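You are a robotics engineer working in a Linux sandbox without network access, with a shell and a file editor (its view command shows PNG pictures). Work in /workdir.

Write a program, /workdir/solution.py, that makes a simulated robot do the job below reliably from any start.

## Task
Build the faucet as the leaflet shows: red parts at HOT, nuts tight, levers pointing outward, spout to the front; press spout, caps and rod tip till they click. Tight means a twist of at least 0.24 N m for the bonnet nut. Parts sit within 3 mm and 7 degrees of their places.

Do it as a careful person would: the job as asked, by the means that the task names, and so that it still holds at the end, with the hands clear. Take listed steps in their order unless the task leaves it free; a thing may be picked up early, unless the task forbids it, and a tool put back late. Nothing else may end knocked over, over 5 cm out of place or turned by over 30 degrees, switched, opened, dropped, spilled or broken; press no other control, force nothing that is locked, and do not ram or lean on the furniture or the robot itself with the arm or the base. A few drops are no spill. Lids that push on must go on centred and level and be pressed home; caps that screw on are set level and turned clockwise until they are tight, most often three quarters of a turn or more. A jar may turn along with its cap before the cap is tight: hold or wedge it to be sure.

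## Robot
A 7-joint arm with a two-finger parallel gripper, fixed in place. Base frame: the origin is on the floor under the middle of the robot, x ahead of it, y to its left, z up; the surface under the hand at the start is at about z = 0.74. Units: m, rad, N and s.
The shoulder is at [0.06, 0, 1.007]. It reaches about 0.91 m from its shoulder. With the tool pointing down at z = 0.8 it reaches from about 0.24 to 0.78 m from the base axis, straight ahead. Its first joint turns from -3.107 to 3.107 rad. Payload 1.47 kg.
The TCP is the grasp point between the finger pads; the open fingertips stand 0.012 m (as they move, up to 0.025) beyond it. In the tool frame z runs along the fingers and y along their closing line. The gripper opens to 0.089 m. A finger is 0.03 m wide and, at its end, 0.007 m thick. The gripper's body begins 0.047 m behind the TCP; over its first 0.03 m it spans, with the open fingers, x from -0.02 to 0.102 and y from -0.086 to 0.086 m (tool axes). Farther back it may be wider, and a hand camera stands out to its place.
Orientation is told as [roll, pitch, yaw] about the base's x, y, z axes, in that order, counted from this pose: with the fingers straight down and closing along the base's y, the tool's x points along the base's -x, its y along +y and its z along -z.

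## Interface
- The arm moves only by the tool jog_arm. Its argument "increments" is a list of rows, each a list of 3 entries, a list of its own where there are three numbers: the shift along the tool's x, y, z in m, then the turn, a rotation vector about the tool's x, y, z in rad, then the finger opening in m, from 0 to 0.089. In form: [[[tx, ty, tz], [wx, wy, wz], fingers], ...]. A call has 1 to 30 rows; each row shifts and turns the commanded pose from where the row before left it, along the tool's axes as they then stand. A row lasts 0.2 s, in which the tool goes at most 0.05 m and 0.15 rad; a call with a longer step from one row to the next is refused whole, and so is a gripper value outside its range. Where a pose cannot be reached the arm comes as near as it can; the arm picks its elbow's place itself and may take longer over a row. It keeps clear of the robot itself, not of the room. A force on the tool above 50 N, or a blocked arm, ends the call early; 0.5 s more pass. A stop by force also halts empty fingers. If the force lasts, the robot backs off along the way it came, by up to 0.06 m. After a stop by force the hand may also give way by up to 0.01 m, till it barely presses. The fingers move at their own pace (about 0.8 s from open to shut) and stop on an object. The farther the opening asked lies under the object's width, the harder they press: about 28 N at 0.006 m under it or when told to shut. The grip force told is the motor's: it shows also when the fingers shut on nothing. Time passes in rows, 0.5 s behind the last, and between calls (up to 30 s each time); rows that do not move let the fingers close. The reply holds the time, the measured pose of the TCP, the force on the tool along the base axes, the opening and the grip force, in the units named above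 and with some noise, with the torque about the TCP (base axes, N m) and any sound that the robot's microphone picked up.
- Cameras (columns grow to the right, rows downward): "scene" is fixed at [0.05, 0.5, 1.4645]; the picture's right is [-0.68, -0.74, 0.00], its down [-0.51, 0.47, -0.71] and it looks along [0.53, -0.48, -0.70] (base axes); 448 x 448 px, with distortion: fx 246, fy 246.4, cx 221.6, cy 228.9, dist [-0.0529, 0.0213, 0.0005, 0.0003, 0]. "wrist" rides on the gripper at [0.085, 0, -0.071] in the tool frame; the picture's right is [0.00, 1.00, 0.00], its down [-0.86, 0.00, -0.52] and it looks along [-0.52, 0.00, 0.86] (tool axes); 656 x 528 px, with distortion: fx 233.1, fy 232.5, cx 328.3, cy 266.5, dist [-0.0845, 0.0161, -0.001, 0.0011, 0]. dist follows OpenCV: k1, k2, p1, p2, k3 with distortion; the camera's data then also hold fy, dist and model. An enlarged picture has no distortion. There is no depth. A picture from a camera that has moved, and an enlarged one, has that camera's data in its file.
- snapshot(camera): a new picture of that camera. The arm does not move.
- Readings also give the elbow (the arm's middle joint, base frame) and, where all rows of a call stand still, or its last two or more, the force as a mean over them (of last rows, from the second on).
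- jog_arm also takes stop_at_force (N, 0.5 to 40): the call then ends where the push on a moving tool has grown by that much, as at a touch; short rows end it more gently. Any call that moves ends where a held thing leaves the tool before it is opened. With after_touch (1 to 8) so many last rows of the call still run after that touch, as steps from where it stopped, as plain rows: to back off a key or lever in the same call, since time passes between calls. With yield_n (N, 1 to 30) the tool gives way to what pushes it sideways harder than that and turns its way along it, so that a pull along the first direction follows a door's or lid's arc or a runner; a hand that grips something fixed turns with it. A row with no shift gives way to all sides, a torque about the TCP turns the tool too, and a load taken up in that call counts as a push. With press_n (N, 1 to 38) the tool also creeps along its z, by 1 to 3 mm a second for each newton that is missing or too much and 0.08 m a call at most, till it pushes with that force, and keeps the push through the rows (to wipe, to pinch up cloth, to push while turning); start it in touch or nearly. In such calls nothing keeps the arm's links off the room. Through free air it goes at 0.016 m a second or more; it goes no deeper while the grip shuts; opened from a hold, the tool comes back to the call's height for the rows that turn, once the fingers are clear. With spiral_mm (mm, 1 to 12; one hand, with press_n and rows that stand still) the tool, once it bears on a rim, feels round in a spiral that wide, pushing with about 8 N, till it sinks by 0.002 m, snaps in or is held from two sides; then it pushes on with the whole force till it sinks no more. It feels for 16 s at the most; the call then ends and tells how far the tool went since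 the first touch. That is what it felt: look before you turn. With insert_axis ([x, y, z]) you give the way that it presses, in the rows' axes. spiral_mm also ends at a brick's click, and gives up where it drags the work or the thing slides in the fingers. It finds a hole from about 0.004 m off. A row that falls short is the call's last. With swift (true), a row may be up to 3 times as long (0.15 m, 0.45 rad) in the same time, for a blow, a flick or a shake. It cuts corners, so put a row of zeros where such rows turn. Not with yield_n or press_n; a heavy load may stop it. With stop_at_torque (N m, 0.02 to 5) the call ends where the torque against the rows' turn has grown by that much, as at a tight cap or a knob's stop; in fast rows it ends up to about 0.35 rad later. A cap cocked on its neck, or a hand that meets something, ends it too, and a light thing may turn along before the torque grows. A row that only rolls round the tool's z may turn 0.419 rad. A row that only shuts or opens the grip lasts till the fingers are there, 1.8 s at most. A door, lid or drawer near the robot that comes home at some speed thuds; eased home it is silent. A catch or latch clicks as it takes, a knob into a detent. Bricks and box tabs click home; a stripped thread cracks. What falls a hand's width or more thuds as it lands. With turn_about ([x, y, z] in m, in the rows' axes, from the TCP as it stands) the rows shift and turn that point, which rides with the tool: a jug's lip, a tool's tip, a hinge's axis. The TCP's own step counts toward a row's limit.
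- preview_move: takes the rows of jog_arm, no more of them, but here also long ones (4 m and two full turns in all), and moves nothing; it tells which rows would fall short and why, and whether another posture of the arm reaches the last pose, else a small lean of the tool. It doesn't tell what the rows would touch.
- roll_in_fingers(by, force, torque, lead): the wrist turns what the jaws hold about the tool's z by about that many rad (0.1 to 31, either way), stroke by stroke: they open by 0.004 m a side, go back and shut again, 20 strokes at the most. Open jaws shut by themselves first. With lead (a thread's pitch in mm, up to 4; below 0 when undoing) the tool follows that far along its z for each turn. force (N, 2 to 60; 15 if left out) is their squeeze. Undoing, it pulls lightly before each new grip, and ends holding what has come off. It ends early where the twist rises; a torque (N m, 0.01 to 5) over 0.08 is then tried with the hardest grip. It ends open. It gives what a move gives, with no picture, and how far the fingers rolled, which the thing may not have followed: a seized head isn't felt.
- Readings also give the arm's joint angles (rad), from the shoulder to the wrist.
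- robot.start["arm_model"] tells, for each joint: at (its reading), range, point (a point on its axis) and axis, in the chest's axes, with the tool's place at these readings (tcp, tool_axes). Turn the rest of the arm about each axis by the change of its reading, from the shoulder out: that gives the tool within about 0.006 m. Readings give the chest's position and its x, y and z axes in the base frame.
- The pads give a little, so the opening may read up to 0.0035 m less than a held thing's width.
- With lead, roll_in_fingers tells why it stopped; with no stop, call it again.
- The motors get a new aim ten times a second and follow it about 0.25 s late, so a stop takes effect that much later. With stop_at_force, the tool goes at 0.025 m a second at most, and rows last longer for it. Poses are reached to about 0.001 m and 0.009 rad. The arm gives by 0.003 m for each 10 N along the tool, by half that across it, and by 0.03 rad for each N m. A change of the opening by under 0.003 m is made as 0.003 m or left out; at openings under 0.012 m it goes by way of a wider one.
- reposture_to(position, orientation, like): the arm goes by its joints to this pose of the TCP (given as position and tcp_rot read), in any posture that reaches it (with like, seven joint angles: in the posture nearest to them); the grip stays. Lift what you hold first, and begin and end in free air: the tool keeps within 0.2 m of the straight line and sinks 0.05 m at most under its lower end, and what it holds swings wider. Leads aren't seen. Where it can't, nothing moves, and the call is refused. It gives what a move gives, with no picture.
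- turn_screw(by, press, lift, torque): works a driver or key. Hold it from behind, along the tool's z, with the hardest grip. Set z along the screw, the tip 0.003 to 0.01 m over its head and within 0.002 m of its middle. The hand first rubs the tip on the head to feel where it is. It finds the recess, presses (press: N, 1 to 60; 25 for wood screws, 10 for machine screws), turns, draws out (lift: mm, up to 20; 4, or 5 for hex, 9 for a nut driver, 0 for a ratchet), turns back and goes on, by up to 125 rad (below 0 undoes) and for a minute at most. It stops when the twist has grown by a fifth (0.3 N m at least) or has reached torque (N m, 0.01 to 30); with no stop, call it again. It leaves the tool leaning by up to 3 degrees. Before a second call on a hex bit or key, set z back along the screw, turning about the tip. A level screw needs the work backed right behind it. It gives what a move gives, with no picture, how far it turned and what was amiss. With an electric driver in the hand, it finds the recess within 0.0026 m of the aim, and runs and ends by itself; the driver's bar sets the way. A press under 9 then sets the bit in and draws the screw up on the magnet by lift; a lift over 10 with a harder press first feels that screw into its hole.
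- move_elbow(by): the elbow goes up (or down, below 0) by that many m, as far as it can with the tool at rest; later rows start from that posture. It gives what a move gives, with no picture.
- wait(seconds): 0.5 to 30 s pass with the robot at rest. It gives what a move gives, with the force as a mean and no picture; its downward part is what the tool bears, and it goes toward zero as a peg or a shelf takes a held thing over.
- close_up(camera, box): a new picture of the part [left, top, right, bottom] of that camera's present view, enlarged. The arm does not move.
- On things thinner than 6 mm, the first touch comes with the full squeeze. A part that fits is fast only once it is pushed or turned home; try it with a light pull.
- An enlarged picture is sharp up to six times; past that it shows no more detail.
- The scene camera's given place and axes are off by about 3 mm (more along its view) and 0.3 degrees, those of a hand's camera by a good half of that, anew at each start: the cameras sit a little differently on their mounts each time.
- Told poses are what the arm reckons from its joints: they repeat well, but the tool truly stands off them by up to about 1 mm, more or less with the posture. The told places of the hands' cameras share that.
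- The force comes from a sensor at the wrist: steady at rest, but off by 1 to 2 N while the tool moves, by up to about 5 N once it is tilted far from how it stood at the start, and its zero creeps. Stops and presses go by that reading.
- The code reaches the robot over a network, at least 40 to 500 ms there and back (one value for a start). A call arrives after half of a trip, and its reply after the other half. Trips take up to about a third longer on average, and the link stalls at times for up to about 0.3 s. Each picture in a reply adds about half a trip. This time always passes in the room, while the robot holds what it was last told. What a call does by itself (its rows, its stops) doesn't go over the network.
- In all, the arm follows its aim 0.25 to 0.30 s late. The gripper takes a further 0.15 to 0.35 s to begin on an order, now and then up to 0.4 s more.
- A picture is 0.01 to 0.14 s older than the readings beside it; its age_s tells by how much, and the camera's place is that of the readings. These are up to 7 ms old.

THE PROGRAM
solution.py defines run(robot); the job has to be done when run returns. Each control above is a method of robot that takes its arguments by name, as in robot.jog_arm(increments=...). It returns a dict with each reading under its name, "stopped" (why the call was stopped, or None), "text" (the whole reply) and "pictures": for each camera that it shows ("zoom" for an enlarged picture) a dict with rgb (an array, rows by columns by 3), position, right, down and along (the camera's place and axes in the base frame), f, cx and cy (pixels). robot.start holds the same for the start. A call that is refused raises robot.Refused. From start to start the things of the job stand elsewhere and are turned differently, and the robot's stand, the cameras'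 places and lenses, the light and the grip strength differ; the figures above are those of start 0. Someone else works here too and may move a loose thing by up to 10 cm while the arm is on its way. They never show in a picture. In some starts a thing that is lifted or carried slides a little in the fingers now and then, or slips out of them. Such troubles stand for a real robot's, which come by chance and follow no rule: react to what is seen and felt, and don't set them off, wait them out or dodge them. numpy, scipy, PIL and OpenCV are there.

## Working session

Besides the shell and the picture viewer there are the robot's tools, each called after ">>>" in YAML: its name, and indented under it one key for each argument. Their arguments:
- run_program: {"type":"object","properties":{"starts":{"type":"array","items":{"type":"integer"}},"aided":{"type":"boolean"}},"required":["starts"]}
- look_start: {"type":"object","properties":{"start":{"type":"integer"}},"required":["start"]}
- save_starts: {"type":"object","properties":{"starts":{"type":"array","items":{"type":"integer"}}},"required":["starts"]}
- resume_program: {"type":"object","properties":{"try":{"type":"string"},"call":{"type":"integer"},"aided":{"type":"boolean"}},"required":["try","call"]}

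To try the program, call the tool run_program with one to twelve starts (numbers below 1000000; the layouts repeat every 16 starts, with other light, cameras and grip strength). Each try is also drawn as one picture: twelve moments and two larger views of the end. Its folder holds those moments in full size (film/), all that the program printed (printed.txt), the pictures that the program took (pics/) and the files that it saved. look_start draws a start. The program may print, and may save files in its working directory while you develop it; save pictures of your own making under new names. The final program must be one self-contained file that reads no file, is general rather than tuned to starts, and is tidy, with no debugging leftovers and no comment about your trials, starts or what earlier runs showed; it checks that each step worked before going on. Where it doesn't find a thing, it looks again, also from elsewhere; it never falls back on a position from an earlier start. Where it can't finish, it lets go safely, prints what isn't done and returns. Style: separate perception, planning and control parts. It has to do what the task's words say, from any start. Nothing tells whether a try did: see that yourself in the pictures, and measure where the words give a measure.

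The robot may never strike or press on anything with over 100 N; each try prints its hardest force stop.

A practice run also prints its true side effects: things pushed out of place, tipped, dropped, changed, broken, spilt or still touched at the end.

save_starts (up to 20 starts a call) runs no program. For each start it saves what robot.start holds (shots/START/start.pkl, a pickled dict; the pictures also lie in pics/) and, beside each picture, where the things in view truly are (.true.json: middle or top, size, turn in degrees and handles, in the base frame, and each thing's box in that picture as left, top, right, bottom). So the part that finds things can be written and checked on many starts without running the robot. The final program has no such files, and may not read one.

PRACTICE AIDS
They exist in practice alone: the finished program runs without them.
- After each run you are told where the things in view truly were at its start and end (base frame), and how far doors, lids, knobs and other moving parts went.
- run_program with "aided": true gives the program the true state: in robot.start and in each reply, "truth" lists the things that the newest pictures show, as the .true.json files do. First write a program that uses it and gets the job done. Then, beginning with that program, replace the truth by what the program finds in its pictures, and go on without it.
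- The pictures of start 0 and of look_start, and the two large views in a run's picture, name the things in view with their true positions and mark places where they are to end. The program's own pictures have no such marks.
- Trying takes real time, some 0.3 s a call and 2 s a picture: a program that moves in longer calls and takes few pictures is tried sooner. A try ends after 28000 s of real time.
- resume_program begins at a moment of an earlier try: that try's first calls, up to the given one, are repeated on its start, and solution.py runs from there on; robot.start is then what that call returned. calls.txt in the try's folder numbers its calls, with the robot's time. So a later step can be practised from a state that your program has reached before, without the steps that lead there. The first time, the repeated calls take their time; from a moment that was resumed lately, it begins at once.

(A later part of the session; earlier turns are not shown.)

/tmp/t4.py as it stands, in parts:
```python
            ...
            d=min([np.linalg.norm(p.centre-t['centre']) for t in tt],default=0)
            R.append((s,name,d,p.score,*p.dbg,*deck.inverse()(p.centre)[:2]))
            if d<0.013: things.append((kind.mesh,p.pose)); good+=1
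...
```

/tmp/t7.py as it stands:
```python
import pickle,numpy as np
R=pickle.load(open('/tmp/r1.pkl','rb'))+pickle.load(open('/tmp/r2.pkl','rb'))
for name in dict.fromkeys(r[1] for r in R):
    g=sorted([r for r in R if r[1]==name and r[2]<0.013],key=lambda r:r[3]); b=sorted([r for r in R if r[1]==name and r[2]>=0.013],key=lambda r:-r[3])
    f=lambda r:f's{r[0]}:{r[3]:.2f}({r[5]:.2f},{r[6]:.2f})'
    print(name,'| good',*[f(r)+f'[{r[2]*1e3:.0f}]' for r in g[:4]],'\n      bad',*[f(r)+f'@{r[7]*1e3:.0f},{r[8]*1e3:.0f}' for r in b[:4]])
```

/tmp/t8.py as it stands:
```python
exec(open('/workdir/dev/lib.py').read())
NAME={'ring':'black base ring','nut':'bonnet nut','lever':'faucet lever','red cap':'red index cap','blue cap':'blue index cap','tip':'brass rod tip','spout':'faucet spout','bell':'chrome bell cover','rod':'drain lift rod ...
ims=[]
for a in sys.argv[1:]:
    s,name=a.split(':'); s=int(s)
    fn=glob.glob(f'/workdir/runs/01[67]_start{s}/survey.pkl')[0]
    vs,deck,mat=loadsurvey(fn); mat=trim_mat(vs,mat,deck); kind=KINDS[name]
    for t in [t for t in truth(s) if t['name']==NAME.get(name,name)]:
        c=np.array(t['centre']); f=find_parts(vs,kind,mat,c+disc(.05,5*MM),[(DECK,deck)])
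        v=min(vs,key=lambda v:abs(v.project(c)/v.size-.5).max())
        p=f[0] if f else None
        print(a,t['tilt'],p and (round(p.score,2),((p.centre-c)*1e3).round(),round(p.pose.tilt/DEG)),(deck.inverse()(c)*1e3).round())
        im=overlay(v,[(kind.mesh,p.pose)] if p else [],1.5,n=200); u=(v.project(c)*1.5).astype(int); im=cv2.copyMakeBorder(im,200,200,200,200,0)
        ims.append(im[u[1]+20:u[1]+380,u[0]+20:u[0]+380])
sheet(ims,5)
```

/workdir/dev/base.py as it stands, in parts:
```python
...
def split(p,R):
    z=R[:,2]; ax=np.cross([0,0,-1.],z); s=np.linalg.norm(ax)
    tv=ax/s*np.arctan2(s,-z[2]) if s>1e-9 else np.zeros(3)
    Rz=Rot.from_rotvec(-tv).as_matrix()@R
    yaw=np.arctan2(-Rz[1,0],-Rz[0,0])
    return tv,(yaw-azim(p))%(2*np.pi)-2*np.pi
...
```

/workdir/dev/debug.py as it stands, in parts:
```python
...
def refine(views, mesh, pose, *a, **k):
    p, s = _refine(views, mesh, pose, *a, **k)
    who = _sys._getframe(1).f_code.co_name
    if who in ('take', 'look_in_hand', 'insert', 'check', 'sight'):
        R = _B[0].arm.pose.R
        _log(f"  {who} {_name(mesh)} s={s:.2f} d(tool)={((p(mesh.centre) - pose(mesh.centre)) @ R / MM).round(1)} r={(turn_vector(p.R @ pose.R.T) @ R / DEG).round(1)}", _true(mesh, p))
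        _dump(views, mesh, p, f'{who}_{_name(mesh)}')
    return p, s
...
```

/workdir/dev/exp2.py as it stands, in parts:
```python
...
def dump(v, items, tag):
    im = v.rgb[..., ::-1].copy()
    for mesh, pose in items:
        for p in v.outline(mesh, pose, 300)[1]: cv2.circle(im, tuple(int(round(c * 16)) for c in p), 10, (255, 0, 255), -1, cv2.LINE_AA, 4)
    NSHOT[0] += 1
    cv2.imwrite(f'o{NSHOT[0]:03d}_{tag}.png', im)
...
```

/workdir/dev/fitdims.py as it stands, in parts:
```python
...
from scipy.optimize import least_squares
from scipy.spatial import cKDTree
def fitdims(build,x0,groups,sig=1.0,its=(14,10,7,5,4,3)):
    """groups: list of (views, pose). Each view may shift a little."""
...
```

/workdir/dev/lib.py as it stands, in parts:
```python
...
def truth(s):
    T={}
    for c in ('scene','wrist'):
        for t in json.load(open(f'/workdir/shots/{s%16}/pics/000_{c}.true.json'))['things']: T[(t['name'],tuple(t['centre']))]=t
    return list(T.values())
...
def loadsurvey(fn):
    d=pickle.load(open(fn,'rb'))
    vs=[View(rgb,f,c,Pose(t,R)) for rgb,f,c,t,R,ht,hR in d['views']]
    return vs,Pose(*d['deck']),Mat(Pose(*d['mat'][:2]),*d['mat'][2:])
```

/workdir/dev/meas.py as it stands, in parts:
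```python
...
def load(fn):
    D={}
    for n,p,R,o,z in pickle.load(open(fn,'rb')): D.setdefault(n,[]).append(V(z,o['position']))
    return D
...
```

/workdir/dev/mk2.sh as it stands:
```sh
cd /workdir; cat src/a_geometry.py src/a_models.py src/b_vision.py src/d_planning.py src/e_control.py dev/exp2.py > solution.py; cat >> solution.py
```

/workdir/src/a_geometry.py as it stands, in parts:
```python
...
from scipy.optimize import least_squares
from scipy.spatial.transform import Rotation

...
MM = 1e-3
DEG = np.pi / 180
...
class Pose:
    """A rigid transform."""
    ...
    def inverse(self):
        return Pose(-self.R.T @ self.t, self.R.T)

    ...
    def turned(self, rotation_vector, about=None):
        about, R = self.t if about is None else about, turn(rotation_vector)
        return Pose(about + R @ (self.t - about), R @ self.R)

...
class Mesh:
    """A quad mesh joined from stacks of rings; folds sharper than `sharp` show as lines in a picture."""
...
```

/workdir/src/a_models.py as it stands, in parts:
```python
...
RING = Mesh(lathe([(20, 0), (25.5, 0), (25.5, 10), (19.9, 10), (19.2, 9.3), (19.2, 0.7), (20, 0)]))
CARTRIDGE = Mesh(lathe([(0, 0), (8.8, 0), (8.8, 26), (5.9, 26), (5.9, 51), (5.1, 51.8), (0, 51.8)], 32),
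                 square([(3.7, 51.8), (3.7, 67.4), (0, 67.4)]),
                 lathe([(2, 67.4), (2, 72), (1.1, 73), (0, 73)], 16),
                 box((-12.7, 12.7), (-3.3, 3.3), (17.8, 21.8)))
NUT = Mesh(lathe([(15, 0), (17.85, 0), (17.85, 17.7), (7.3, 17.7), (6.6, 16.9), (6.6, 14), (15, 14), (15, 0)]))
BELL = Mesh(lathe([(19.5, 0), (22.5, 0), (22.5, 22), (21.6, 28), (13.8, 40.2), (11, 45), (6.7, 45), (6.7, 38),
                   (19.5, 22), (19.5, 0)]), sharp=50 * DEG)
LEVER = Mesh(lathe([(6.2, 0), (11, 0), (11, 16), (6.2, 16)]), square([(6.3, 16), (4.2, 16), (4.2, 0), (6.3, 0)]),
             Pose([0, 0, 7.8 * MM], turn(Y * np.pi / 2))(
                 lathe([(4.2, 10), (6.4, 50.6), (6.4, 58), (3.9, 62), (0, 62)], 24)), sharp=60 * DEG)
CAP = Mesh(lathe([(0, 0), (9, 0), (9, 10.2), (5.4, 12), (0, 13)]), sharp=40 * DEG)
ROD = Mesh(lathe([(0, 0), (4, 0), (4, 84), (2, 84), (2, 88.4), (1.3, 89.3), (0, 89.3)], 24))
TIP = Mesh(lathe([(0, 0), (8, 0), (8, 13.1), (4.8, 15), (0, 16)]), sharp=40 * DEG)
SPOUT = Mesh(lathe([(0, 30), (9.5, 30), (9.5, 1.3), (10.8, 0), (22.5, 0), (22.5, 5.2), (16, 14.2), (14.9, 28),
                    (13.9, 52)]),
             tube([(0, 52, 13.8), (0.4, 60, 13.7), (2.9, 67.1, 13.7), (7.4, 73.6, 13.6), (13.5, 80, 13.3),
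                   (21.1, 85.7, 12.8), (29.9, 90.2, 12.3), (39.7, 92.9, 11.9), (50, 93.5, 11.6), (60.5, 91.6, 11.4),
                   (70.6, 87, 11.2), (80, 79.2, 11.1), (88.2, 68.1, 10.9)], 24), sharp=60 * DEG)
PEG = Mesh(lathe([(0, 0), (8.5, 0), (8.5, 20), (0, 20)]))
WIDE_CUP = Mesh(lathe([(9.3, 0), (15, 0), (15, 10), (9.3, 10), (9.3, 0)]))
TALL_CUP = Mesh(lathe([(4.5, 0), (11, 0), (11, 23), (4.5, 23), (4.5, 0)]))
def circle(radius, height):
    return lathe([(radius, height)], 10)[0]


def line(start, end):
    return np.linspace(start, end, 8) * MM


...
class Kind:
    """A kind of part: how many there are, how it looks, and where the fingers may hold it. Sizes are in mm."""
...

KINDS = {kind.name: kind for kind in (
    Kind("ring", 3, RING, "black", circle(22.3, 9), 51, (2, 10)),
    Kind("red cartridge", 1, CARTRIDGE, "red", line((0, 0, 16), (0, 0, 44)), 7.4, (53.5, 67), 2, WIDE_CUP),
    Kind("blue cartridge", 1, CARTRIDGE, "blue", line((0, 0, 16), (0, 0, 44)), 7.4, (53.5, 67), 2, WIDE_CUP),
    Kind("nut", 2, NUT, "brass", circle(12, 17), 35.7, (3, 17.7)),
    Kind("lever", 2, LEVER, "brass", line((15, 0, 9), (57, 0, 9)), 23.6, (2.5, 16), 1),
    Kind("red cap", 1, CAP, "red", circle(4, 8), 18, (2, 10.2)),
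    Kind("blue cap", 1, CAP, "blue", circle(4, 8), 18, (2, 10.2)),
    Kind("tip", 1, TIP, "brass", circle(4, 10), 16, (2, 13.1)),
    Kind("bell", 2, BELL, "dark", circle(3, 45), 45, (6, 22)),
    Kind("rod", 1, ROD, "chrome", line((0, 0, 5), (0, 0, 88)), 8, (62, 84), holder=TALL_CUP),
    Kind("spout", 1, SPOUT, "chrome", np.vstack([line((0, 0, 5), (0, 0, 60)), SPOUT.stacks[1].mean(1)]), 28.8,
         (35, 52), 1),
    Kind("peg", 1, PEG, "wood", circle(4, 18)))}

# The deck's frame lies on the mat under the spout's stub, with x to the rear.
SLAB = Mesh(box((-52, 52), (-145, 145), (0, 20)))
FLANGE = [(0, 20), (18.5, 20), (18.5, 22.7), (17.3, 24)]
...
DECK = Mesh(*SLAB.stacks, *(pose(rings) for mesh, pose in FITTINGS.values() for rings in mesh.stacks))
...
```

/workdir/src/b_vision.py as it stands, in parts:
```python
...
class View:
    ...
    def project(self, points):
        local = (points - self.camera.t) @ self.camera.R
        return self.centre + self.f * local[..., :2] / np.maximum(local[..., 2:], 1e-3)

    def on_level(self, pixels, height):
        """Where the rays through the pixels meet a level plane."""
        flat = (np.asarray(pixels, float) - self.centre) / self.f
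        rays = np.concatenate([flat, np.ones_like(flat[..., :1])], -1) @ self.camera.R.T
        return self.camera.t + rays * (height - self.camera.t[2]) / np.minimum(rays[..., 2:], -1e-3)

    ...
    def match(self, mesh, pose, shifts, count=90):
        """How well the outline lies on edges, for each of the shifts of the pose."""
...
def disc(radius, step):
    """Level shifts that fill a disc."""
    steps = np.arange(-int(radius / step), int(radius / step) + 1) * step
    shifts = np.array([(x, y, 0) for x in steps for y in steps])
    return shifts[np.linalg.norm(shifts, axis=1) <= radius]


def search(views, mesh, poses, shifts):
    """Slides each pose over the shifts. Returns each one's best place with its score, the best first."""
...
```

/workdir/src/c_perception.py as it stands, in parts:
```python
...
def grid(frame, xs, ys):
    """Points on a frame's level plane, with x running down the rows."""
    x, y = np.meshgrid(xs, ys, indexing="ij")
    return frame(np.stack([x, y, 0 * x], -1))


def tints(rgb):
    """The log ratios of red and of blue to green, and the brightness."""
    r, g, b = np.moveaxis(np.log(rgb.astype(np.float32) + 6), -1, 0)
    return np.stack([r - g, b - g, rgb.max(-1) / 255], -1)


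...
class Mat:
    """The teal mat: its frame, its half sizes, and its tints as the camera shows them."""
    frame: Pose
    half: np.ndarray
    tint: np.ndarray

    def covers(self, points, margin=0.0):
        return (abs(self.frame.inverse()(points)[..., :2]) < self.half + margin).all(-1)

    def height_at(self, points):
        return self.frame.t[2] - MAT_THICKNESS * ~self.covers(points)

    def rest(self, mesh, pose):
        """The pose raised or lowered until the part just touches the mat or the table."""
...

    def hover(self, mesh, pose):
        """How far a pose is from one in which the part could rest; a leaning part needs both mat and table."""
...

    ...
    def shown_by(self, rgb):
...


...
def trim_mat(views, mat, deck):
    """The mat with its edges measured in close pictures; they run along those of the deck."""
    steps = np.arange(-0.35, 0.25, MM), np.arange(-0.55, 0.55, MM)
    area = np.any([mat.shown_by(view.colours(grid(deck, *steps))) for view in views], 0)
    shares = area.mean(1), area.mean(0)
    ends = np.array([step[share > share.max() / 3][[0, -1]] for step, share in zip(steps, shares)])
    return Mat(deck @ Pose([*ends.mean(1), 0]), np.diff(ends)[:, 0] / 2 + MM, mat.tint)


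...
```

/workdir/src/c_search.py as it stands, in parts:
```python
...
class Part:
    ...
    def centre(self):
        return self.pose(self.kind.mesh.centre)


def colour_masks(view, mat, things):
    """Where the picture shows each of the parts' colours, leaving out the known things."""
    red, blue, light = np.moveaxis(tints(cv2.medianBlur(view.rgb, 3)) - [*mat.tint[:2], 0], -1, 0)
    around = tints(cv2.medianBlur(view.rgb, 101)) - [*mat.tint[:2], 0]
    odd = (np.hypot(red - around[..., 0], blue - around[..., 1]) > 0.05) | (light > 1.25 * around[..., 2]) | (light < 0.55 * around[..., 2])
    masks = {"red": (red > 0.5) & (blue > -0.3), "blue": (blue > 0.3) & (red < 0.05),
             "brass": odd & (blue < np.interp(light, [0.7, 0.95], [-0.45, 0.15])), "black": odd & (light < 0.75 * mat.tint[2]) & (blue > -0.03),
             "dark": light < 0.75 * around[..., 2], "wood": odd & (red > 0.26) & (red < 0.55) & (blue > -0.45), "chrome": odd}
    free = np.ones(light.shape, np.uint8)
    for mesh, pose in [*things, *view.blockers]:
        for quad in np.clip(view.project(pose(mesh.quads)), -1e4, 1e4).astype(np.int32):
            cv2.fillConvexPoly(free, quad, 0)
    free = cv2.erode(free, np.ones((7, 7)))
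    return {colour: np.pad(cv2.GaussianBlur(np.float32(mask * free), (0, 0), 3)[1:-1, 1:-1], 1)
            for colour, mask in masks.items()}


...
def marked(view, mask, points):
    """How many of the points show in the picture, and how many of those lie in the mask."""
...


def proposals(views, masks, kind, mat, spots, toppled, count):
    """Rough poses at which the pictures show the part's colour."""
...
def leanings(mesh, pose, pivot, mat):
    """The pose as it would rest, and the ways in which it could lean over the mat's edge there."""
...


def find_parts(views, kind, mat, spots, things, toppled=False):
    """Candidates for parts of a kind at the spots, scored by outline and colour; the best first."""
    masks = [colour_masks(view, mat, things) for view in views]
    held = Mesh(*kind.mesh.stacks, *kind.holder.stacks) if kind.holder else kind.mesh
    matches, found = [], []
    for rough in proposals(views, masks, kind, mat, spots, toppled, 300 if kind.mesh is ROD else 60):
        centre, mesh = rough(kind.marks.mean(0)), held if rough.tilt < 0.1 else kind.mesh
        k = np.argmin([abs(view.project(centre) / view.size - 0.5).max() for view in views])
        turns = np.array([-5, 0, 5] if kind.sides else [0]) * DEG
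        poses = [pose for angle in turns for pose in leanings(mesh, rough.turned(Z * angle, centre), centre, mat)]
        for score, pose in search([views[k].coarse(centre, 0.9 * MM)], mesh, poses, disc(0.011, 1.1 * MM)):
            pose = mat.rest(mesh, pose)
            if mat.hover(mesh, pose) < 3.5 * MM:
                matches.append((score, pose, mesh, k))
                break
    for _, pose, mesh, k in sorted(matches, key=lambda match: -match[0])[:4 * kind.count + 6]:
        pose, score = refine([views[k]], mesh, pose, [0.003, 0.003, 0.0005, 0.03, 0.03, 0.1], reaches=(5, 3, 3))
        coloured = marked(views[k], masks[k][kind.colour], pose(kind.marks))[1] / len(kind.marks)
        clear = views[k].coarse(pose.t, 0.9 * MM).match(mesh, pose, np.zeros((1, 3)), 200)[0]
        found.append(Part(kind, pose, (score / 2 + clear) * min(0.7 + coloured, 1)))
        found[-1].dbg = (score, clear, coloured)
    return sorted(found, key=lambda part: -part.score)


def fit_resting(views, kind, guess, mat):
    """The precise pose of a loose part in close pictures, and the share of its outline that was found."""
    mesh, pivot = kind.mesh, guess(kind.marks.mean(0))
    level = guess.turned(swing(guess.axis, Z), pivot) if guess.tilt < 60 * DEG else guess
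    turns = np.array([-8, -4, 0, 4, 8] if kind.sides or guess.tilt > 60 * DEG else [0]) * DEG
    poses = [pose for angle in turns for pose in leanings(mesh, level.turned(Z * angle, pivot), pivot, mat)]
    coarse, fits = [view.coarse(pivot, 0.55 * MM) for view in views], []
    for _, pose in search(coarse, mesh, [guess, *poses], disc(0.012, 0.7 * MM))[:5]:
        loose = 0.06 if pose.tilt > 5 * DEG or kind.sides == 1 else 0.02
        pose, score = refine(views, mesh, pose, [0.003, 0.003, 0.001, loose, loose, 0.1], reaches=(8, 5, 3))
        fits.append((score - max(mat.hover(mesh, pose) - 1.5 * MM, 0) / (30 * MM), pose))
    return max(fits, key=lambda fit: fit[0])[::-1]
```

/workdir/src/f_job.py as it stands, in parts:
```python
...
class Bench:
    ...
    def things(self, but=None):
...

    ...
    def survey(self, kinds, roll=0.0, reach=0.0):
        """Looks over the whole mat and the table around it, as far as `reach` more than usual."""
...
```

>>> run_program:
  starts: [5]

```text
start 5: the program ran to its end; ended at 12 s after 74 calls; force stops 0; side effects: none; picture: runs/022_start5/film.png
truly, at the start (base frame, m): red cartridge middle [0.661, 0.322, 0.785], turned -45.0 degrees; chrome bell cover middle [0.718, 0.182, 0.771], turned 82.0 degrees; faucet lever middle [0.548, 0.152, 0.757], turned -45.0 degrees; blue cartridge middle [0.378, 0.605, 0.785], turned -45.0 degrees; chrome bell cover middle [0.277, 0.757, 0.771], turned 90.0 degrees; faucet lever middle [0.209, 0.492, 0.757], turned 135.0 degrees; black base ring middle [0.165, 0.641, 0.754], turned -144.0 degrees; black base ring middle [0.297, 0.417, 0.754], turned -31.0 degrees; black base ring middle [0.465, 0.262, 0.754], turned 100.0 degrees; drain lift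 rod middle [0.233, 0.615, 0.794], turned -45.0 degrees; bonnet nut middle [0.714, 0.269, 0.758], turned -45.0 degrees; red index cap middle [0.665, 0.372, 0.755], turned 147.0 degrees; bonnet nut middle [0.322, 0.672, 0.758], turned 132.0 degrees; blue index cap middle [0.212, 0.423, 0.755], turned -38.0 degrees; faucet spout middle [0.63, 0.109, 0.765], turned -37.0 degrees; brass rod tip middle [0.416, 0.317, 0.757], turned -124.0 degrees
truly, at the end (base frame, m): red cartridge middle [0.661, 0.322, 0.785], turned -45.0 degrees; chrome bell cover middle [0.718, 0.182, 0.771], turned 82.0 degrees; faucet lever middle [0.548, 0.152, 0.757], turned -45.0 degrees; blue cartridge middle [0.378, 0.605, 0.785], turned -45.0 degrees; chrome bell cover middle [0.277, 0.757, 0.771], turned 90.0 degrees; faucet lever middle [0.209, 0.492, 0.757], turned 135.0 degrees; black base ring middle [0.165, 0.641, 0.754], turned -144.0 degrees; black base ring middle [0.297, 0.417, 0.754], turned -31.0 degrees; black base ring middle [0.465, 0.262, 0.754], turned 100.0 degrees; bonnet nut middle [0.714, 0.269, 0.758], turned -45.0 degrees; red index cap middle [0.665, 0.372, 0.755], turned 147.0 degrees; bonnet nut middle [0.322, 0.672, 0.758], turned 132.0 degrees; blue index cap middle [0.212, 0.423, 0.755], turned -38.0 degrees; faucet spout middle [0.63, 0.109, 0.765], turned -37.0 degrees; brass rod tip middle [0.416, 0.317, 0.757], turned -124.0 degrees; faucet parts board middle [0.442, 0.385, 0.756], turned -45.0 degrees
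.004 m and 0.262 rad; no clear posture reaches the last pose from here)
66 180 -180 False would fall short: row 6, 7, 8, 9, 10, 11, 12, 13 (row 6: the arm is stretched; short by 0.002 m and 0.14 rad; no clear posture reaches the last pose from here)
66 210 -150 False would fall short: row 6, 7, 8, 9, 10, 11 (row 6: the arm is stretched; short by 0.004 m and 0.262 rad; no clear posture reaches the last pose from here)
66 240 -120 False would fall short: row 9, 10 (row 9: the arm is stretched; short by 0.005 m and 0.227 rad; no clear posture reaches the last pose from here; it does with the tool turned by [-0.087, -0.192, 0.471] rad about the base axes)
66 270 -90 True OK
66 300 -60 True OK
66 330 -30 True OK
28 0 -180 False OK
28 30 -150 False OK
28 60 -120 True OK
28 90 -90 True OK
28 120 -60 True OK
28 150 -30 True OK
28 180 0 True OK
28 210 30 True OK
28 240 60 True OK
28 270 90 True OK
28 300 120 True OK
28 330 150 False OK
4.53168797492981 ['stopped', 'text', 'every row is in reach', 'pictures']
joints [0.642, 0.087, -0.335, 2.056, 0.035, 1.002, -0.024] [0.1298, 0.0311, 1.2947]
51 0 0 True OK
51 30 30 True OK
51 60 60 True OK
51 90 90 True OK
51 120 120 True OK
51 150 150 False OK
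51 180 -180 False OK
51 210 -150 False OK
51 240 -120 True OK
51 270 -90 True OK
51 300 -60 True OK
51 330 -30 True OK
66 0 0 True OK
66 30 30 True OK
66 60 60 True OK
66 90 90 True OK
66 120 120 True OK
66 150 150 False would fall short: row 11 (row 11: the arm is stretched; short by 0.02 m and 0.035 rad; no clear posture reaches the last pose from here; it does with the tool turned by [0.035, -0.192, -0.175] rad about the base axes)
66 180 -180 False would fall short: row 11, 12, 13 (row 11: the arm is stretched; short by 0.002 m and 0.122 rad; no clear posture reaches the last pose from here; it does with the tool turned by [0.262, -0.297, -0.332] rad about the base axes)
66 210 -150 False would fall short: row 11 (row 11: the arm is stretched; short by 0.012 m and 0.017 rad; no clear posture reaches the last pose from here; it does with the tool turned by [0.087, -0.175, 0.175] rad about the base axes)
66 240 -120 True OK
66 270 -90 True OK
66 300 -60 True OK
66 330 -30 True OK
28 0 -180 False OK
28 30 -150 False OK
28 60 -120 True OK
28 90 -90 True OK
28 120 -60 True OK
28 150 -30 True OK
28 180 0 True OK
28 210 30 True OK
28 240 60 True OK
28 270 90 True OK
28 300 120 True OK
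28 330 150 False OK
4.081357002258301 ['stopped', 'text', 'every row is in reach', 'pictures']
```

```bash
cd /workdir; head -38 runs/022_start5/printed.txt | cut -c1-130; python3 - <<'EOF'
import pickle
d=pickle.load(open('/workdir/shots/0/start.pkl','rb')); print(d.keys())
EOF
head -30 runs/020_start0/calls.txt | cut -c1-200
```

```text
joints [0.468, 0.445, -0.405, 1.595, 0.187, 1.136, -0.115] [0.2211, 0.0579, 1.251]
51 0 0 True OK
51 30 30 True OK
51 60 60 True OK
51 90 90 True OK
51 120 120 False OK
51 150 150 False would fall short: row 8, 9, 10, 11 (row 8: the arm is stretched; short by 0.005 m and 0.314 rad; no clear posture
51 180 -180 False would fall short: row 8, 9, 10, 11, 12, 13 (row 8: the arm is stretched; short by 0.004 m and 0.262 rad; no clea
51 210 -150 False would fall short: row 7, 8, 9, 10, 11 (row 7: the arm is stretched; short by 0.001 m and 0.052 rad; no clear pos
51 240 -120 False OK
51 270 -90 True OK
51 300 -60 True OK
51 330 -30 True OK
66 0 0 True OK
66 30 30 True OK
66 60 60 True OK
66 90 90 True OK
66 120 120 False would fall short: row 9, 10 (row 9: the arm is stretched; short by 0.005 m and 0.244 rad; no clear posture reache
66 150 150 False would fall short: row 6, 7, 8, 9, 10, 11 (row 6: the arm is stretched; short by 0.004 m and 0.262 rad; no clear p
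66 180 -180 False would fall short: row 6, 7, 8, 9, 10, 11, 12, 13 (row 6: the arm is stretched; short by 0.002 m and 0.14 rad; no
66 210 -150 False would fall short: row 6, 7, 8, 9, 10, 11 (row 6: the arm is stretched; short by 0.004 m and 0.262 rad; no clear 
66 240 -120 False would fall short: row 9, 10 (row 9: the arm is stretched; short by 0.005 m and 0.227 rad; no clear posture reach
66 270 -90 True OK
66 300 -60 True OK
66 330 -30 True OK
28 0 -180 False OK
28 30 -150 False OK
28 60 -120 True OK
28 90 -90 True OK
28 120 -60 True OK
28 150 -30 True OK
28 180 0 True OK
28 210 30 True OK
28 240 60 True OK
28 270 90 True OK
28 300 120 True OK
28 330 150 False OK
4.53168797492981 ['stopped', 'text', 'every row is in reach', 'pictures']
dict_keys(['stopped', 'text', 'time', 'position', 'tcp_rot', 'contact_force', 'torque', 'grip_width', 'finger_force', 'joint angles', 'elbow', 'chest position', 'chest axes', 'pictures', 'arm_model'])
1 0.1 s snapshot
2 0.1 s snapshot
3 5.7 s jog_arm
4 5.8 s snapshot
5 6.0 s close_up
6 9.9 s jog_arm
7 10.7 s jog_arm
8 13.8 s jog_arm
9 14.8 s jog_arm
10 18.8 s jog_arm
11 18.9 s close_up
12 22.4 s jog_arm
13 22.4 s close_up
14 25.9 s jog_arm
15 25.9 s close_up
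16 28.0 s jog_arm
17 28.1 s close_up
18 31.4 s jog_arm
19 31.5 s close_up
20 36.1 s jog_arm
21 36.2 s close_up
22 38.3 s jog_arm
23 38.3 s close_up
24 41.8 s jog_arm
25 41.9 s close_up
26 45.3 s jog_arm
27 45.4 s close_up
28 48.7 s jog_arm
29 48.7 s close_up
30 50.6 s jog_arm
```

```bash
cd /workdir; python3 - <<'EOF'
import re
def sub(fn, old, new):
    s=open(fn).read(); assert s.count(old)==1,(fn,old,s.count(old)); open(fn,'w').write(s.replace(old,new))
p='src/c_perception.py'
sub(p,'''    """The teal mat: its frame, its half sizes, and its tints as the camera shows them."""
    frame: Pose
    half: np.ndarray
    tint: np.ndarray
''','''    """The teal mat: its frame, its half sizes, and its own and the table's tints as the camera shows them."""
    frame: Pose
    half: np.ndarray
    tint: np.ndarray
    table_tint: np.ndarray = None
''')
sub(p,'''    area = np.any([mat.shown_by(view.colours(grid(deck, *steps))) for view in views], 0)
    shares = area.mean(1), area.mean(0)
    ends = np.array([step[share > share.max() / 3][[0, -1]] for step, share in zip(steps, shares)])
    return Mat(deck @ Pose([*ends.mean(1), 0]), np.diff(ends)[:, 0] / 2 + MM, mat.tint)
''','''    points = grid(deck, *steps)
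    colours = np.array([view.colours(points) for view in views])
    area = np.any([mat.shown_by(rgb) for rgb in colours], 0)
    shares = area.mean(1), area.mean(0)
    ends = np.array([step[share > share.max() / 3][[0, -1]] for step, share in zip(steps, shares)])
    mat = Mat(deck @ Pose([*ends.mean(1), 0]), np.diff(ends)[:, 0] / 2 + MM, mat.tint)
    beside = colours[:, mat.covers(points, 0.03) & ~mat.covers(points, 0.01)]
    mat.table_tint = np.median(tints(beside[beside.any(-1)]), 0)
    return mat
''')
p='src/c_search.py'
s=open(p).read()
a=s.index('def colour_masks'); b=s.index('    free = np.ones(light.shape')
s=s[:a]+'''def colour_masks(view, mat, things):
    """Where the picture shows each of the parts' colours, leaving out the known things."""
    here, around = (tints(cv2.medianBlur(view.rgb, size)) for size in (3, 101))
    red, blue, light = np.moveaxis(here - [*mat.tint[:2], 0], -1, 0)
    shade = light / np.maximum(around[..., 2], 0.01)
    odd = (np.linalg.norm((here - around)[..., :2], axis=-1) > 0.05) | (shade > 1.25) | (shade < 0.55)
    table = (np.linalg.norm((here - mat.table_tint)[..., :2], axis=-1) < 0.13) & (light > 0.6 * mat.table_tint[2])
    odd &= ~table | mat.covers(view.on_level(np.indices(view.size).T, mat.frame.t[2]))
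    masks = {"red": (red > 0.5) & (blue > -0.3),
             "blue": (blue > 0.3) & (red < 0.05),
             "brass": odd & (blue < np.interp(light, [0.7, 0.95], [-0.45, 0.15])),
             "black": odd & (light < 0.75 * mat.tint[2]) & (blue > -0.03),
             "wood": odd & (red > 0.26) & (red < 0.55) & (blue > -0.45),
             "dark": shade < 0.75,
             "chrome": odd}
'''+s[b:]
a=s.index('def find_parts'); b=s.index('def fit_resting')
s=s[:a]+'''def find_parts(views, kind, mat, spots, things, toppled=False):
    """Candidates for parts of a kind at the spots, scored by outline and colour; the best first."""
    masks = [colour_masks(view, mat, things) for view in views]
    held = Mesh(*kind.mesh.stacks, *kind.holder.stacks) if kind.holder else kind.mesh
    matches, found = [], []
    for rough in proposals(views, masks, kind, mat, spots, toppled, 300 if kind.mesh is ROD else 80):
        centre, mesh = rough(kind.marks.mean(0)), held if rough.tilt < 0.1 else kind.mesh
        off_middle = np.array([abs(view.project(centre) / view.size - 0.5).max() for view in views])
        showing = np.flatnonzero(off_middle <= max(off_middle.min(), 0.45))
        coarse = [views[k].coarse(centre, 0.9 * MM) for k in showing]
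        turns = np.array([-5, 0, 5] if kind.sides else [0]) * DEG
        poses = [pose for angle in turns for pose in leanings(mesh, rough.turned(Z * angle, centre), centre, mat)]
        for score, pose in search(coarse, mesh, poses, disc(0.011, 1.1 * MM)):
            pose = mat.rest(mesh, pose)
            if mat.hover(mesh, pose) < 3.5 * MM:
                matches.append((score, pose, mesh, showing, coarse))
                break
    for _, pose, mesh, showing, coarse in sorted(matches, key=lambda match: -match[0])[:4 * kind.count + 6]:
        spread = [0.003, 0.003, 0.0005, 0.03, 0.03, 0.1]
        pose, score = refine([views[k] for k in showing], mesh, pose, spread, reaches=(5, 3, 3))
        coloured = max(marked(views[k], masks[k][kind.colour], pose(kind.marks))[1] for k in showing)
        clear = np.mean([view.match(mesh, pose, np.zeros((1, 3)), 200) for view in coarse])
        found.append(Part(kind, pose, (score / 2 + clear) * min(0.7 + coloured / len(kind.marks), 1)))
    return sorted(found, key=lambda part: -part.score)


'''+s[b:]
open(p,'w').write(s)
EOF
sed -i 's/R.append((s,name,d,p.score,\*p.dbg,/R.append((s,name,d,p.score,0,0,0,/' /tmp/t4.py
sed -i "s/({r\[5\]:.2f},{r\[6\]:.2f})//" /tmp/t7.py
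export OMP_NUM_THREADS=1 OPENBLAS_NUM_THREADS=1
python3 /tmp/t4.py /tmp/r1.pkl 0 1 2 3 5 6 7 & python3 /tmp/t4.py /tmp/r2.pkl 8 9 11 12 13 14 15; wait; echo; python3 /tmp/t7.py
```

```text
0 28; 1 22; 8 26; 9 22; 11 25; 12 26; 13 27; 14 22; 15 27; 
ring | good s9:0.77[1] s15:0.80[1] s11:0.81[0] s9:0.81[1] 
      bad s12:0.64@44,-285 s1:0.60@46,276 s9:0.59@48,274 s14:0.57@48,-276
red cartridge | good s9:0.65[1] s11:0.67[1] s12:0.69[1] s14:0.69[1] 
      bad s5:0.36@90,-172 s6:0.35@-186,-25 s8:0.35@79,-139 s1:0.34@86,-210
blue cartridge | good s11:0.70[2] s9:0.71[2] s3:0.72[1] s1:0.72[3] 
      bad s11:0.47@92,270 s12:0.33@-90,376 s6:0.33@-175,366 s8:0.33@-11,371
nut | good s1:1.06[3] s15:1.07[1] s9:1.09[0] s0:1.10[1] 
      bad s13:0.37@-112,-8 s15:0.31@-146,-261 s3:0.31@-144,264 s9:0.31@-146,-264
lever | good s1:0.54[6] s9:0.67[3] s1:0.73[2] s7:0.73[3] 
      bad s7:0.44@-135,-280 s6:0.43@-160,-306 s6:0.42@-162,-334 s7:0.42@-151,-271
red cap | good s11:0.84[2] s9:1.05[1] s8:1.08[1] s8:1.08[1] 
      bad
blue cap | good s7:0.90[1] s14:0.96[1] s0:0.97[1] s9:0.98[1] 
      bad
tip | good s9:0.97[1] s11:0.98[1] s15:1.00[0] s8:1.01[1] 
      bad s8:0.68@-51,314 s5:0.68@-51,314 s14:0.66@-16,-337 s12:0.64@-49,310
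bell | good s15:0.46[11] s9:0.49[7] s11:0.56[1] s3:0.56[2] 
      bad s12:0.57@118,34 s13:0.52@56,-274 s8:0.52@56,-275 s13:0.51@41,268
rod | good s11:0.72[2] s9:0.74[1] s3:0.75[1] s6:0.75[2] 
      bad s0:0.50@-126,205 s0:0.50@-120,-248 s8:0.47@-279,465 s5:0.46@-78,-343
spout | good s12:0.31[3] s15:0.37[10] s11:0.39[9] s0:0.40[8] 
      bad s14:0.52@-153,-362 s11:0.51@-142,-364 s1:0.51@-127,-363 s14:0.51@-138,-339Traceback (most recent call last):
  File "/tmp/t4.py", line 5, in <module>
    fn=glob.glob(f'/workdir/runs/01[67]_start{s}/survey.pkl')[0]
       ~~~~~~~~~~~~~~~~~~~~~~~~~~~~~~~~~~~~~~~~~~~~~~~~~~~~~~^^^
IndexError: list index out of range
```

```bash
cd /workdir; export OMP_NUM_THREADS=1 OPENBLAS_NUM_THREADS=1; python3 /tmp/t8.py 14:spout 11:spout 1:spout 15:spout 0:spout 12:spout 15:bell 9:bell 1:lever; ls runs/017_start2 runs/018_start2 | head -20
```

```text
14:spout 2 (np.float32(0.69), array([ 4.,  0., -1.]), 1) [-122. -340.   54.]
11:spout 2 (np.float32(0.67), array([ 4.,  2., -1.]), 1) [-122. -339.   54.]
1:spout 2 (np.float32(0.69), array([ 3.,  5., -1.]), 1) [-122. -340.   53.]
15:spout 2 (np.float32(0.67), array([ 2.,  2., -1.]), 2) [-122. -339.   54.]
0:spout 2 (np.float32(0.58), array([ 8., -0., -1.]), 2) [-121. -340.   54.]
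12:spout 96 (np.float32(0.5), array([ 7., -0.,  1.]), 96) [-134. -359.   16.]
15:bell 0 (np.float32(0.59), array([-0.,  1.,  1.]), 2) [  10. -424.   13.]
15:bell 14 (np.float32(0.68), array([2., 1., 2.]), 17) [-244.  340.   18.]
9:bell 24 (np.float32(0.48), array([-2.,  4.,  5.]), 41) [  36. -400.   21.]
9:bell 0 (np.float32(0.59), array([ 0.,  1., -0.]), 1) [-92. 388.  22.]
1:lever 0 (np.float32(0.82), array([-1.,  1.,  1.]), 2) [-150. -240.    7.]
1:lever 0 (np.float32(0.73), array([-2.,  0.,  1.]), 2) [-149.  240.    7.]
runs/017_start2:
calls.txt
film
film.png
pics
printed.txt
solution.py

runs/018_start2:
calls.txt
film
film.png
pics
printed.txt
solution.py
```

View /tmp/a.png

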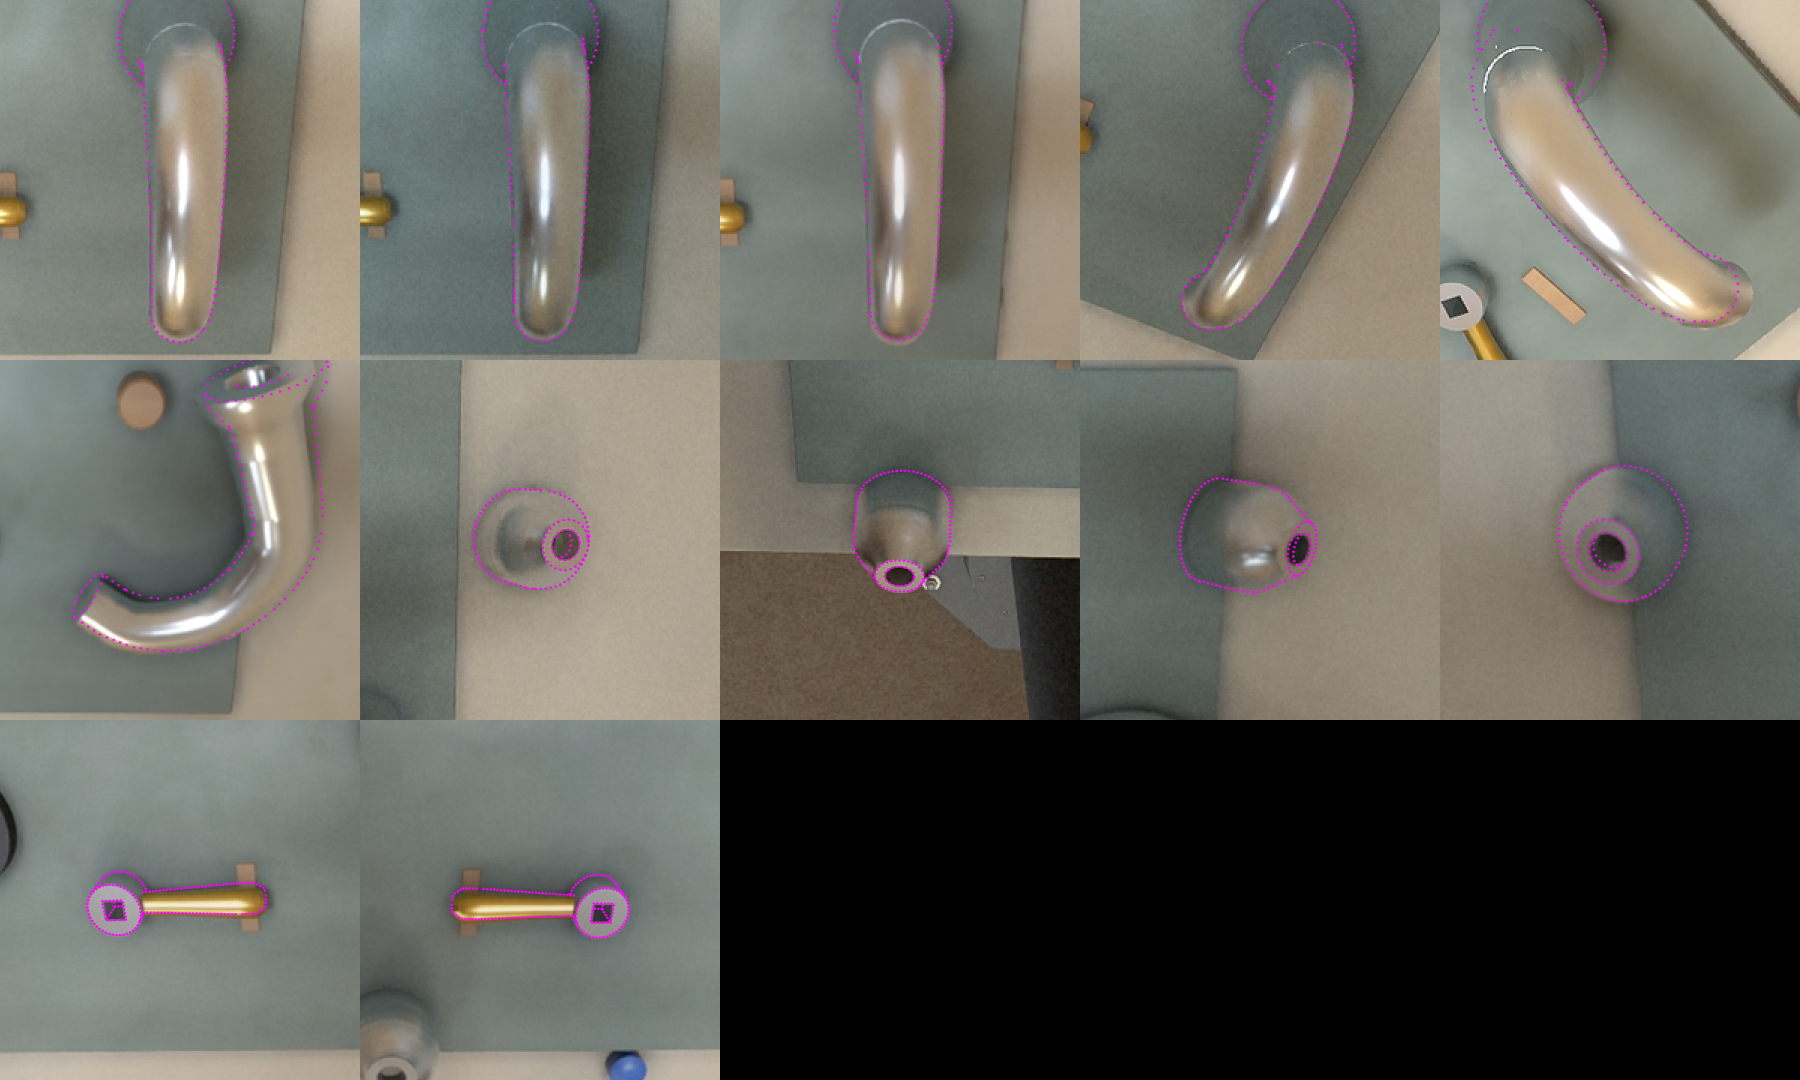

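```bash
cd /workdir; python3 - <<'EOF'
def sub(fn, old, new):
    s=open(fn).read(); assert s.count(old)==1,(fn,old,s.count(old)); open(fn,'w').write(s.replace(old,new))
p='src/a_models.py'
s=open(p).read()
a=s.index('KINDS = {'); b=s.index("\n# The deck's frame")
s=s[:a]+'''KINDS = {kind.name: kind for kind in (
    Kind("nut", 2, NUT, "brass", circle(12, 17), 35.7, (3, 17.7)),
    Kind("red cap", 1, CAP, "red", circle(4, 8), 18, (2, 10.2)),
    Kind("blue cap", 1, CAP, "blue", circle(4, 8), 18, (2, 10.2)),
    Kind("red cartridge", 1, CARTRIDGE, "red", line((0, 0, 16), (0, 0, 44)), 7.4, (53.5, 67), 2, WIDE_CUP),
    Kind("blue cartridge", 1, CARTRIDGE, "blue", line((0, 0, 16), (0, 0, 44)), 7.4, (53.5, 67), 2, WIDE_CUP),
    Kind("ring", 3, RING, "black", circle(22.3, 9), 51, (2, 10)),
    Kind("lever", 2, LEVER, "brass", line((15, 0, 9), (57, 0, 9)), 23.6, (2.5, 16), 1),
    Kind("tip", 1, TIP, "brass", circle(4, 10), 16, (2, 13.1)),
    Kind("rod", 1, ROD, "chrome", line((0, 0, 5), (0, 0, 88)), 8, (62, 84), holder=TALL_CUP),
    Kind("spout", 1, SPOUT, "chrome", np.vstack([line((0, 0, 5), (0, 0, 50)), SPOUT.stacks[1][1::2].mean(1)]), 28.8,
         (35, 52), 1),
    Kind("bell", 2, BELL, "dark", circle(3, 45), 45, (6, 22)))}
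STAND = Kind("peg", 1, PEG, "wood", circle(4, 18))
'''+s[b:]
open(p,'w').write(s)
sub('src/c_search.py','''        return self.pose(self.kind.mesh.centre)
''','''        return self.pose(self.kind.mesh.centre)

    def overlaps(self, mesh, pose):
        """Whether much of this part, seen from above, lies on another thing, or much of that on this."""
        mine, other = (cKDTree(p(m.surface)[:, :2]) for m, p in ((self.kind.mesh, self.pose), (mesh, pose)))
        return max((a.query(b.data)[0] < 2.5 * MM).mean() for a, b in ((mine, other), (other, mine))) > 0.3
''')
sub('src/a_geometry.py','from scipy.spatial.transform','from scipy.spatial import cKDTree\nfrom scipy.spatial.transform')
EOF
cat > /tmp/t4.py <<'EOF'
exec(open('/workdir/dev/lib.py').read())
NAME={'ring':'black base ring','nut':'bonnet nut','lever':'faucet lever','red cap':'red index cap','blue cap':'blue index cap','tip':'brass rod tip','spout':'faucet spout','bell':'chrome bell cover','rod':'drain lift rod'}
R=[]
for s in map(int,sys.argv[2:]):
    fn=glob.glob(f'/workdir/runs/01[67]_start{s}/survey.pkl')[0]
    vs,deck,mat=loadsurvey(fn); mat=trim_mat(vs,mat,deck); T=truth(s)
    things=[(DECK,deck)]
    spots=grid(mat.frame,np.arange(-mat.half[0]-0.06,mat.half[0]+0.035,5*MM),np.arange(-mat.half[1]-0.08,mat.half[1]+0.08,5*MM)).reshape(-1,3)
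    t0=time.time()
    for name,kind in KINDS.items():
        n=kind.count
        f=find_parts(vs,kind,mat,spots,things)
        tt=[t for t in T if t['name']==NAME.get(kind.name,kind.name)]
        good=0
        for p in f:
            if any(p.overlaps(*t) for t in things): continue
            d=min([np.linalg.norm(p.centre-t['centre']) for t in tt],default=0)
            R.append((s,name,d,p.score,0,0,0,*deck.inverse()(p.centre)[:2]))
            if d<0.013:
                things.append((kind.mesh,p.pose)); good+=1
                if kind.holder: things.append((kind.holder,p.pose))
        if good<n: print('missed',s,name,len(tt))
    print(s,round(time.time()-t0),end='; ')
pickle.dump(R,open(sys.argv[1],'wb'))
EOF
export OMP_NUM_THREADS=1 OPENBLAS_NUM_THREADS=1
python3 /tmp/t4.py /tmp/r1.pkl 0 1 3 5 6 7 15 & python3 /tmp/t4.py /tmp/r2.pkl 8 9 11 12 13 14; wait; echo; python3 /tmp/t7.py
```

```text
8 28; 9 26; 11 24; 12 25; 13 27; missed 14 red cartridge 1
14 27; 0 28; 1 25; 3 24; 5 22; 6 26; 7 24; 15 22; 
nut | good s1:1.06[3] s15:1.07[1] s9:1.09[0] s0:1.10[1] 
      bad s13:0.37@-112,-8 s13:0.36@-112,-8 s15:0.31@-146,-261 s15:0.31@-146,-262
red cap | good s14:0.51[0] s11:0.84[2] s9:1.05[1] s8:1.08[1] 
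      bad s3:0.68@52,-193 s5:0.68@48,-195 s0:0.63@52,-201 s11:0.59@52,-196
blue cap | good s7:0.61[6] s14:0.96[1] s9:0.98[1] s0:1.01[2] 
      bad s0:0.61@52,202 s12:0.60@51,198 s7:0.60@52,202 s7:0.60@52,202
red cartridge | good s9:0.65[1] s11:0.67[1] s12:0.69[1] s8:0.71[1] 
      bad
blue cartridge | good s11:0.70[2] s9:0.71[2] s15:0.72[1] s12:0.73[1] 
      bad
ring | good s6:0.71[4] s6:0.75[2] s9:0.77[1] s1:0.78[2] 
      bad s11:0.45@11,362 s0:0.43@-215,334 s1:0.39@-222,307 s7:0.37@-20,-272
lever | good s1:0.54[6] s9:0.67[3] s1:0.73[2] s7:0.73[3] 
      bad s7:0.44@-135,-280 s7:0.43@-131,-275 s6:0.43@-160,-306 s6:0.42@-162,-334
tip | good s1:0.94[2] s6:0.96[3] s3:0.97[1] s9:0.97[1] 
      bad s14:0.66@-16,-337 s12:0.64@-49,310 s7:0.59@-49,306 s5:0.59@-50,308
rod | good s6:0.68[2] s11:0.72[2] s9:0.74[1] s12:0.76[1] 
      bad s7:0.51@76,414 s7:0.51@76,414 s6:0.46@-276,477 s13:0.46@-279,468
spout | good s15:0.38[12] s5:0.45[11] s3:0.53[4] s0:0.56[8] 
      bad s13:0.59@-142,-364 s8:0.56@-154,-361 s1:0.52@-126,-363 s11:0.50@-124,-365
bell | good s15:0.46[11] s9:0.49[7] s3:0.56[2] s11:0.56[1] 
      bad s12:0.57@118,34 s6:0.48@119,95 s12:0.41@119,23 s6:0.40@114,80
```

```bash
cd /workdir; python3 - <<'EOF'
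p='src/a_models.py'
L=open(p).read().split('\n')
i=[k for k,l in enumerate(L) if 'Kind("red cap"' in l][0]
L[i:i+4]=L[i+2:i+4]+L[i:i+2]
open(p,'w').write('\n'.join(L))
EOF
export OMP_NUM_THREADS=1 OPENBLAS_NUM_THREADS=1
python3 /tmp/t4.py /tmp/r1.pkl 0 1 3 5 6 7 15 & python3 /tmp/t4.py /tmp/r2.pkl 8 9 11 12 13 14; wait; echo; python3 /tmp/t7.py | head -10; python3 - <<'EOF'
import pickle
R=pickle.load(open('/tmp/r1.pkl','rb'))+pickle.load(open('/tmp/r2.pkl','rb'))
for s in sorted({r[0] for r in R}): print(s,[(round(float(r[3]),2),round(r[2]*1e3)) for r in R if r[0]==s and r[1]=='spout'][:4])
EOF
python3 /tmp/t8.py "14:red cap" "7:blue cap" 15:spout 5:spout 13:spout
```

```text
8 22; 9 27; 11 25; 12 29; 13 22; 14 29; 0 23; 1 27; 3 25; 5 27; 6 21; 7 28; 15 24; 
nut | good s1:1.06[3] s15:1.07[1] s9:1.09[0] s0:1.10[1] 
      bad s13:0.37@-112,-8 s13:0.36@-112,-8 s15:0.31@-146,-261 s15:0.31@-146,-262
red cartridge | good s9:0.65[1] s11:0.67[1] s12:0.69[1] s14:0.69[1] 
      bad s5:0.38@89,-173 s5:0.37@90,-172 s5:0.36@89,-173 s5:0.35@90,-172
blue cartridge | good s11:0.70[2] s9:0.71[2] s15:0.72[1] s12:0.73[1] 
      bad s11:0.47@92,270 s11:0.46@92,270 s11:0.44@92,270 s11:0.44@92,270
red cap | good s11:0.84[2] s9:1.05[1] s8:1.08[1] s15:1.09[1] 
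      bad
blue cap | good s7:0.61[6] s14:0.96[1] s9:0.98[1] s0:1.01[2] 
      bad
0 [(0.56, 8), (0.29, 659), (0.26, 368), (0.25, 650)]
1 [(0.56, 10), (0.52, 24), (0.42, 42), (0.4, 824)]
3 [(0.53, 4), (0.37, 817), (0.37, 821), (0.37, 424)]
5 [(0.45, 11), (0.34, 796)]
6 [(0.71, 4), (0.36, 793)]
7 [(0.59, 3), (0.31, 118)]
8 [(0.7, 7), (0.56, 38), (0.48, 25), (0.42, 28)]
9 [(0.6, 4), (0.35, 826), (0.33, 826), (0.3, 383)]
11 [(0.57, 10), (0.5, 27), (0.42, 830), (0.39, 820)]
12 [(0.62, 5), (0.38, 828), (0.38, 387), (0.37, 204)]
13 [(0.63, 6), (0.59, 32), (0.47, 25), (0.35, 813)]
14 [(0.58, 4), (0.34, 28), (0.34, 28), (0.29, 347)]
15 [(0.48, 409), (0.45, 631), (0.38, 12), (0.37, 404)]
7:blue cap 41 (np.float32(0.86), array([-2., -1., -4.]), 41) [-135.  398.    2.]
15:spout 2 (np.float32(0.34), array([ 8., -4., -1.]), 2) [-122. -339.   54.]
5:spout 96 (np.float32(0.62), array([ 0., -3.,  2.]), 97) [-122. -328.   15.]
13:spout 2 (np.float32(0.77), array([ 6.,  1., -2.]), 2) [-121. -340.   54.]
```

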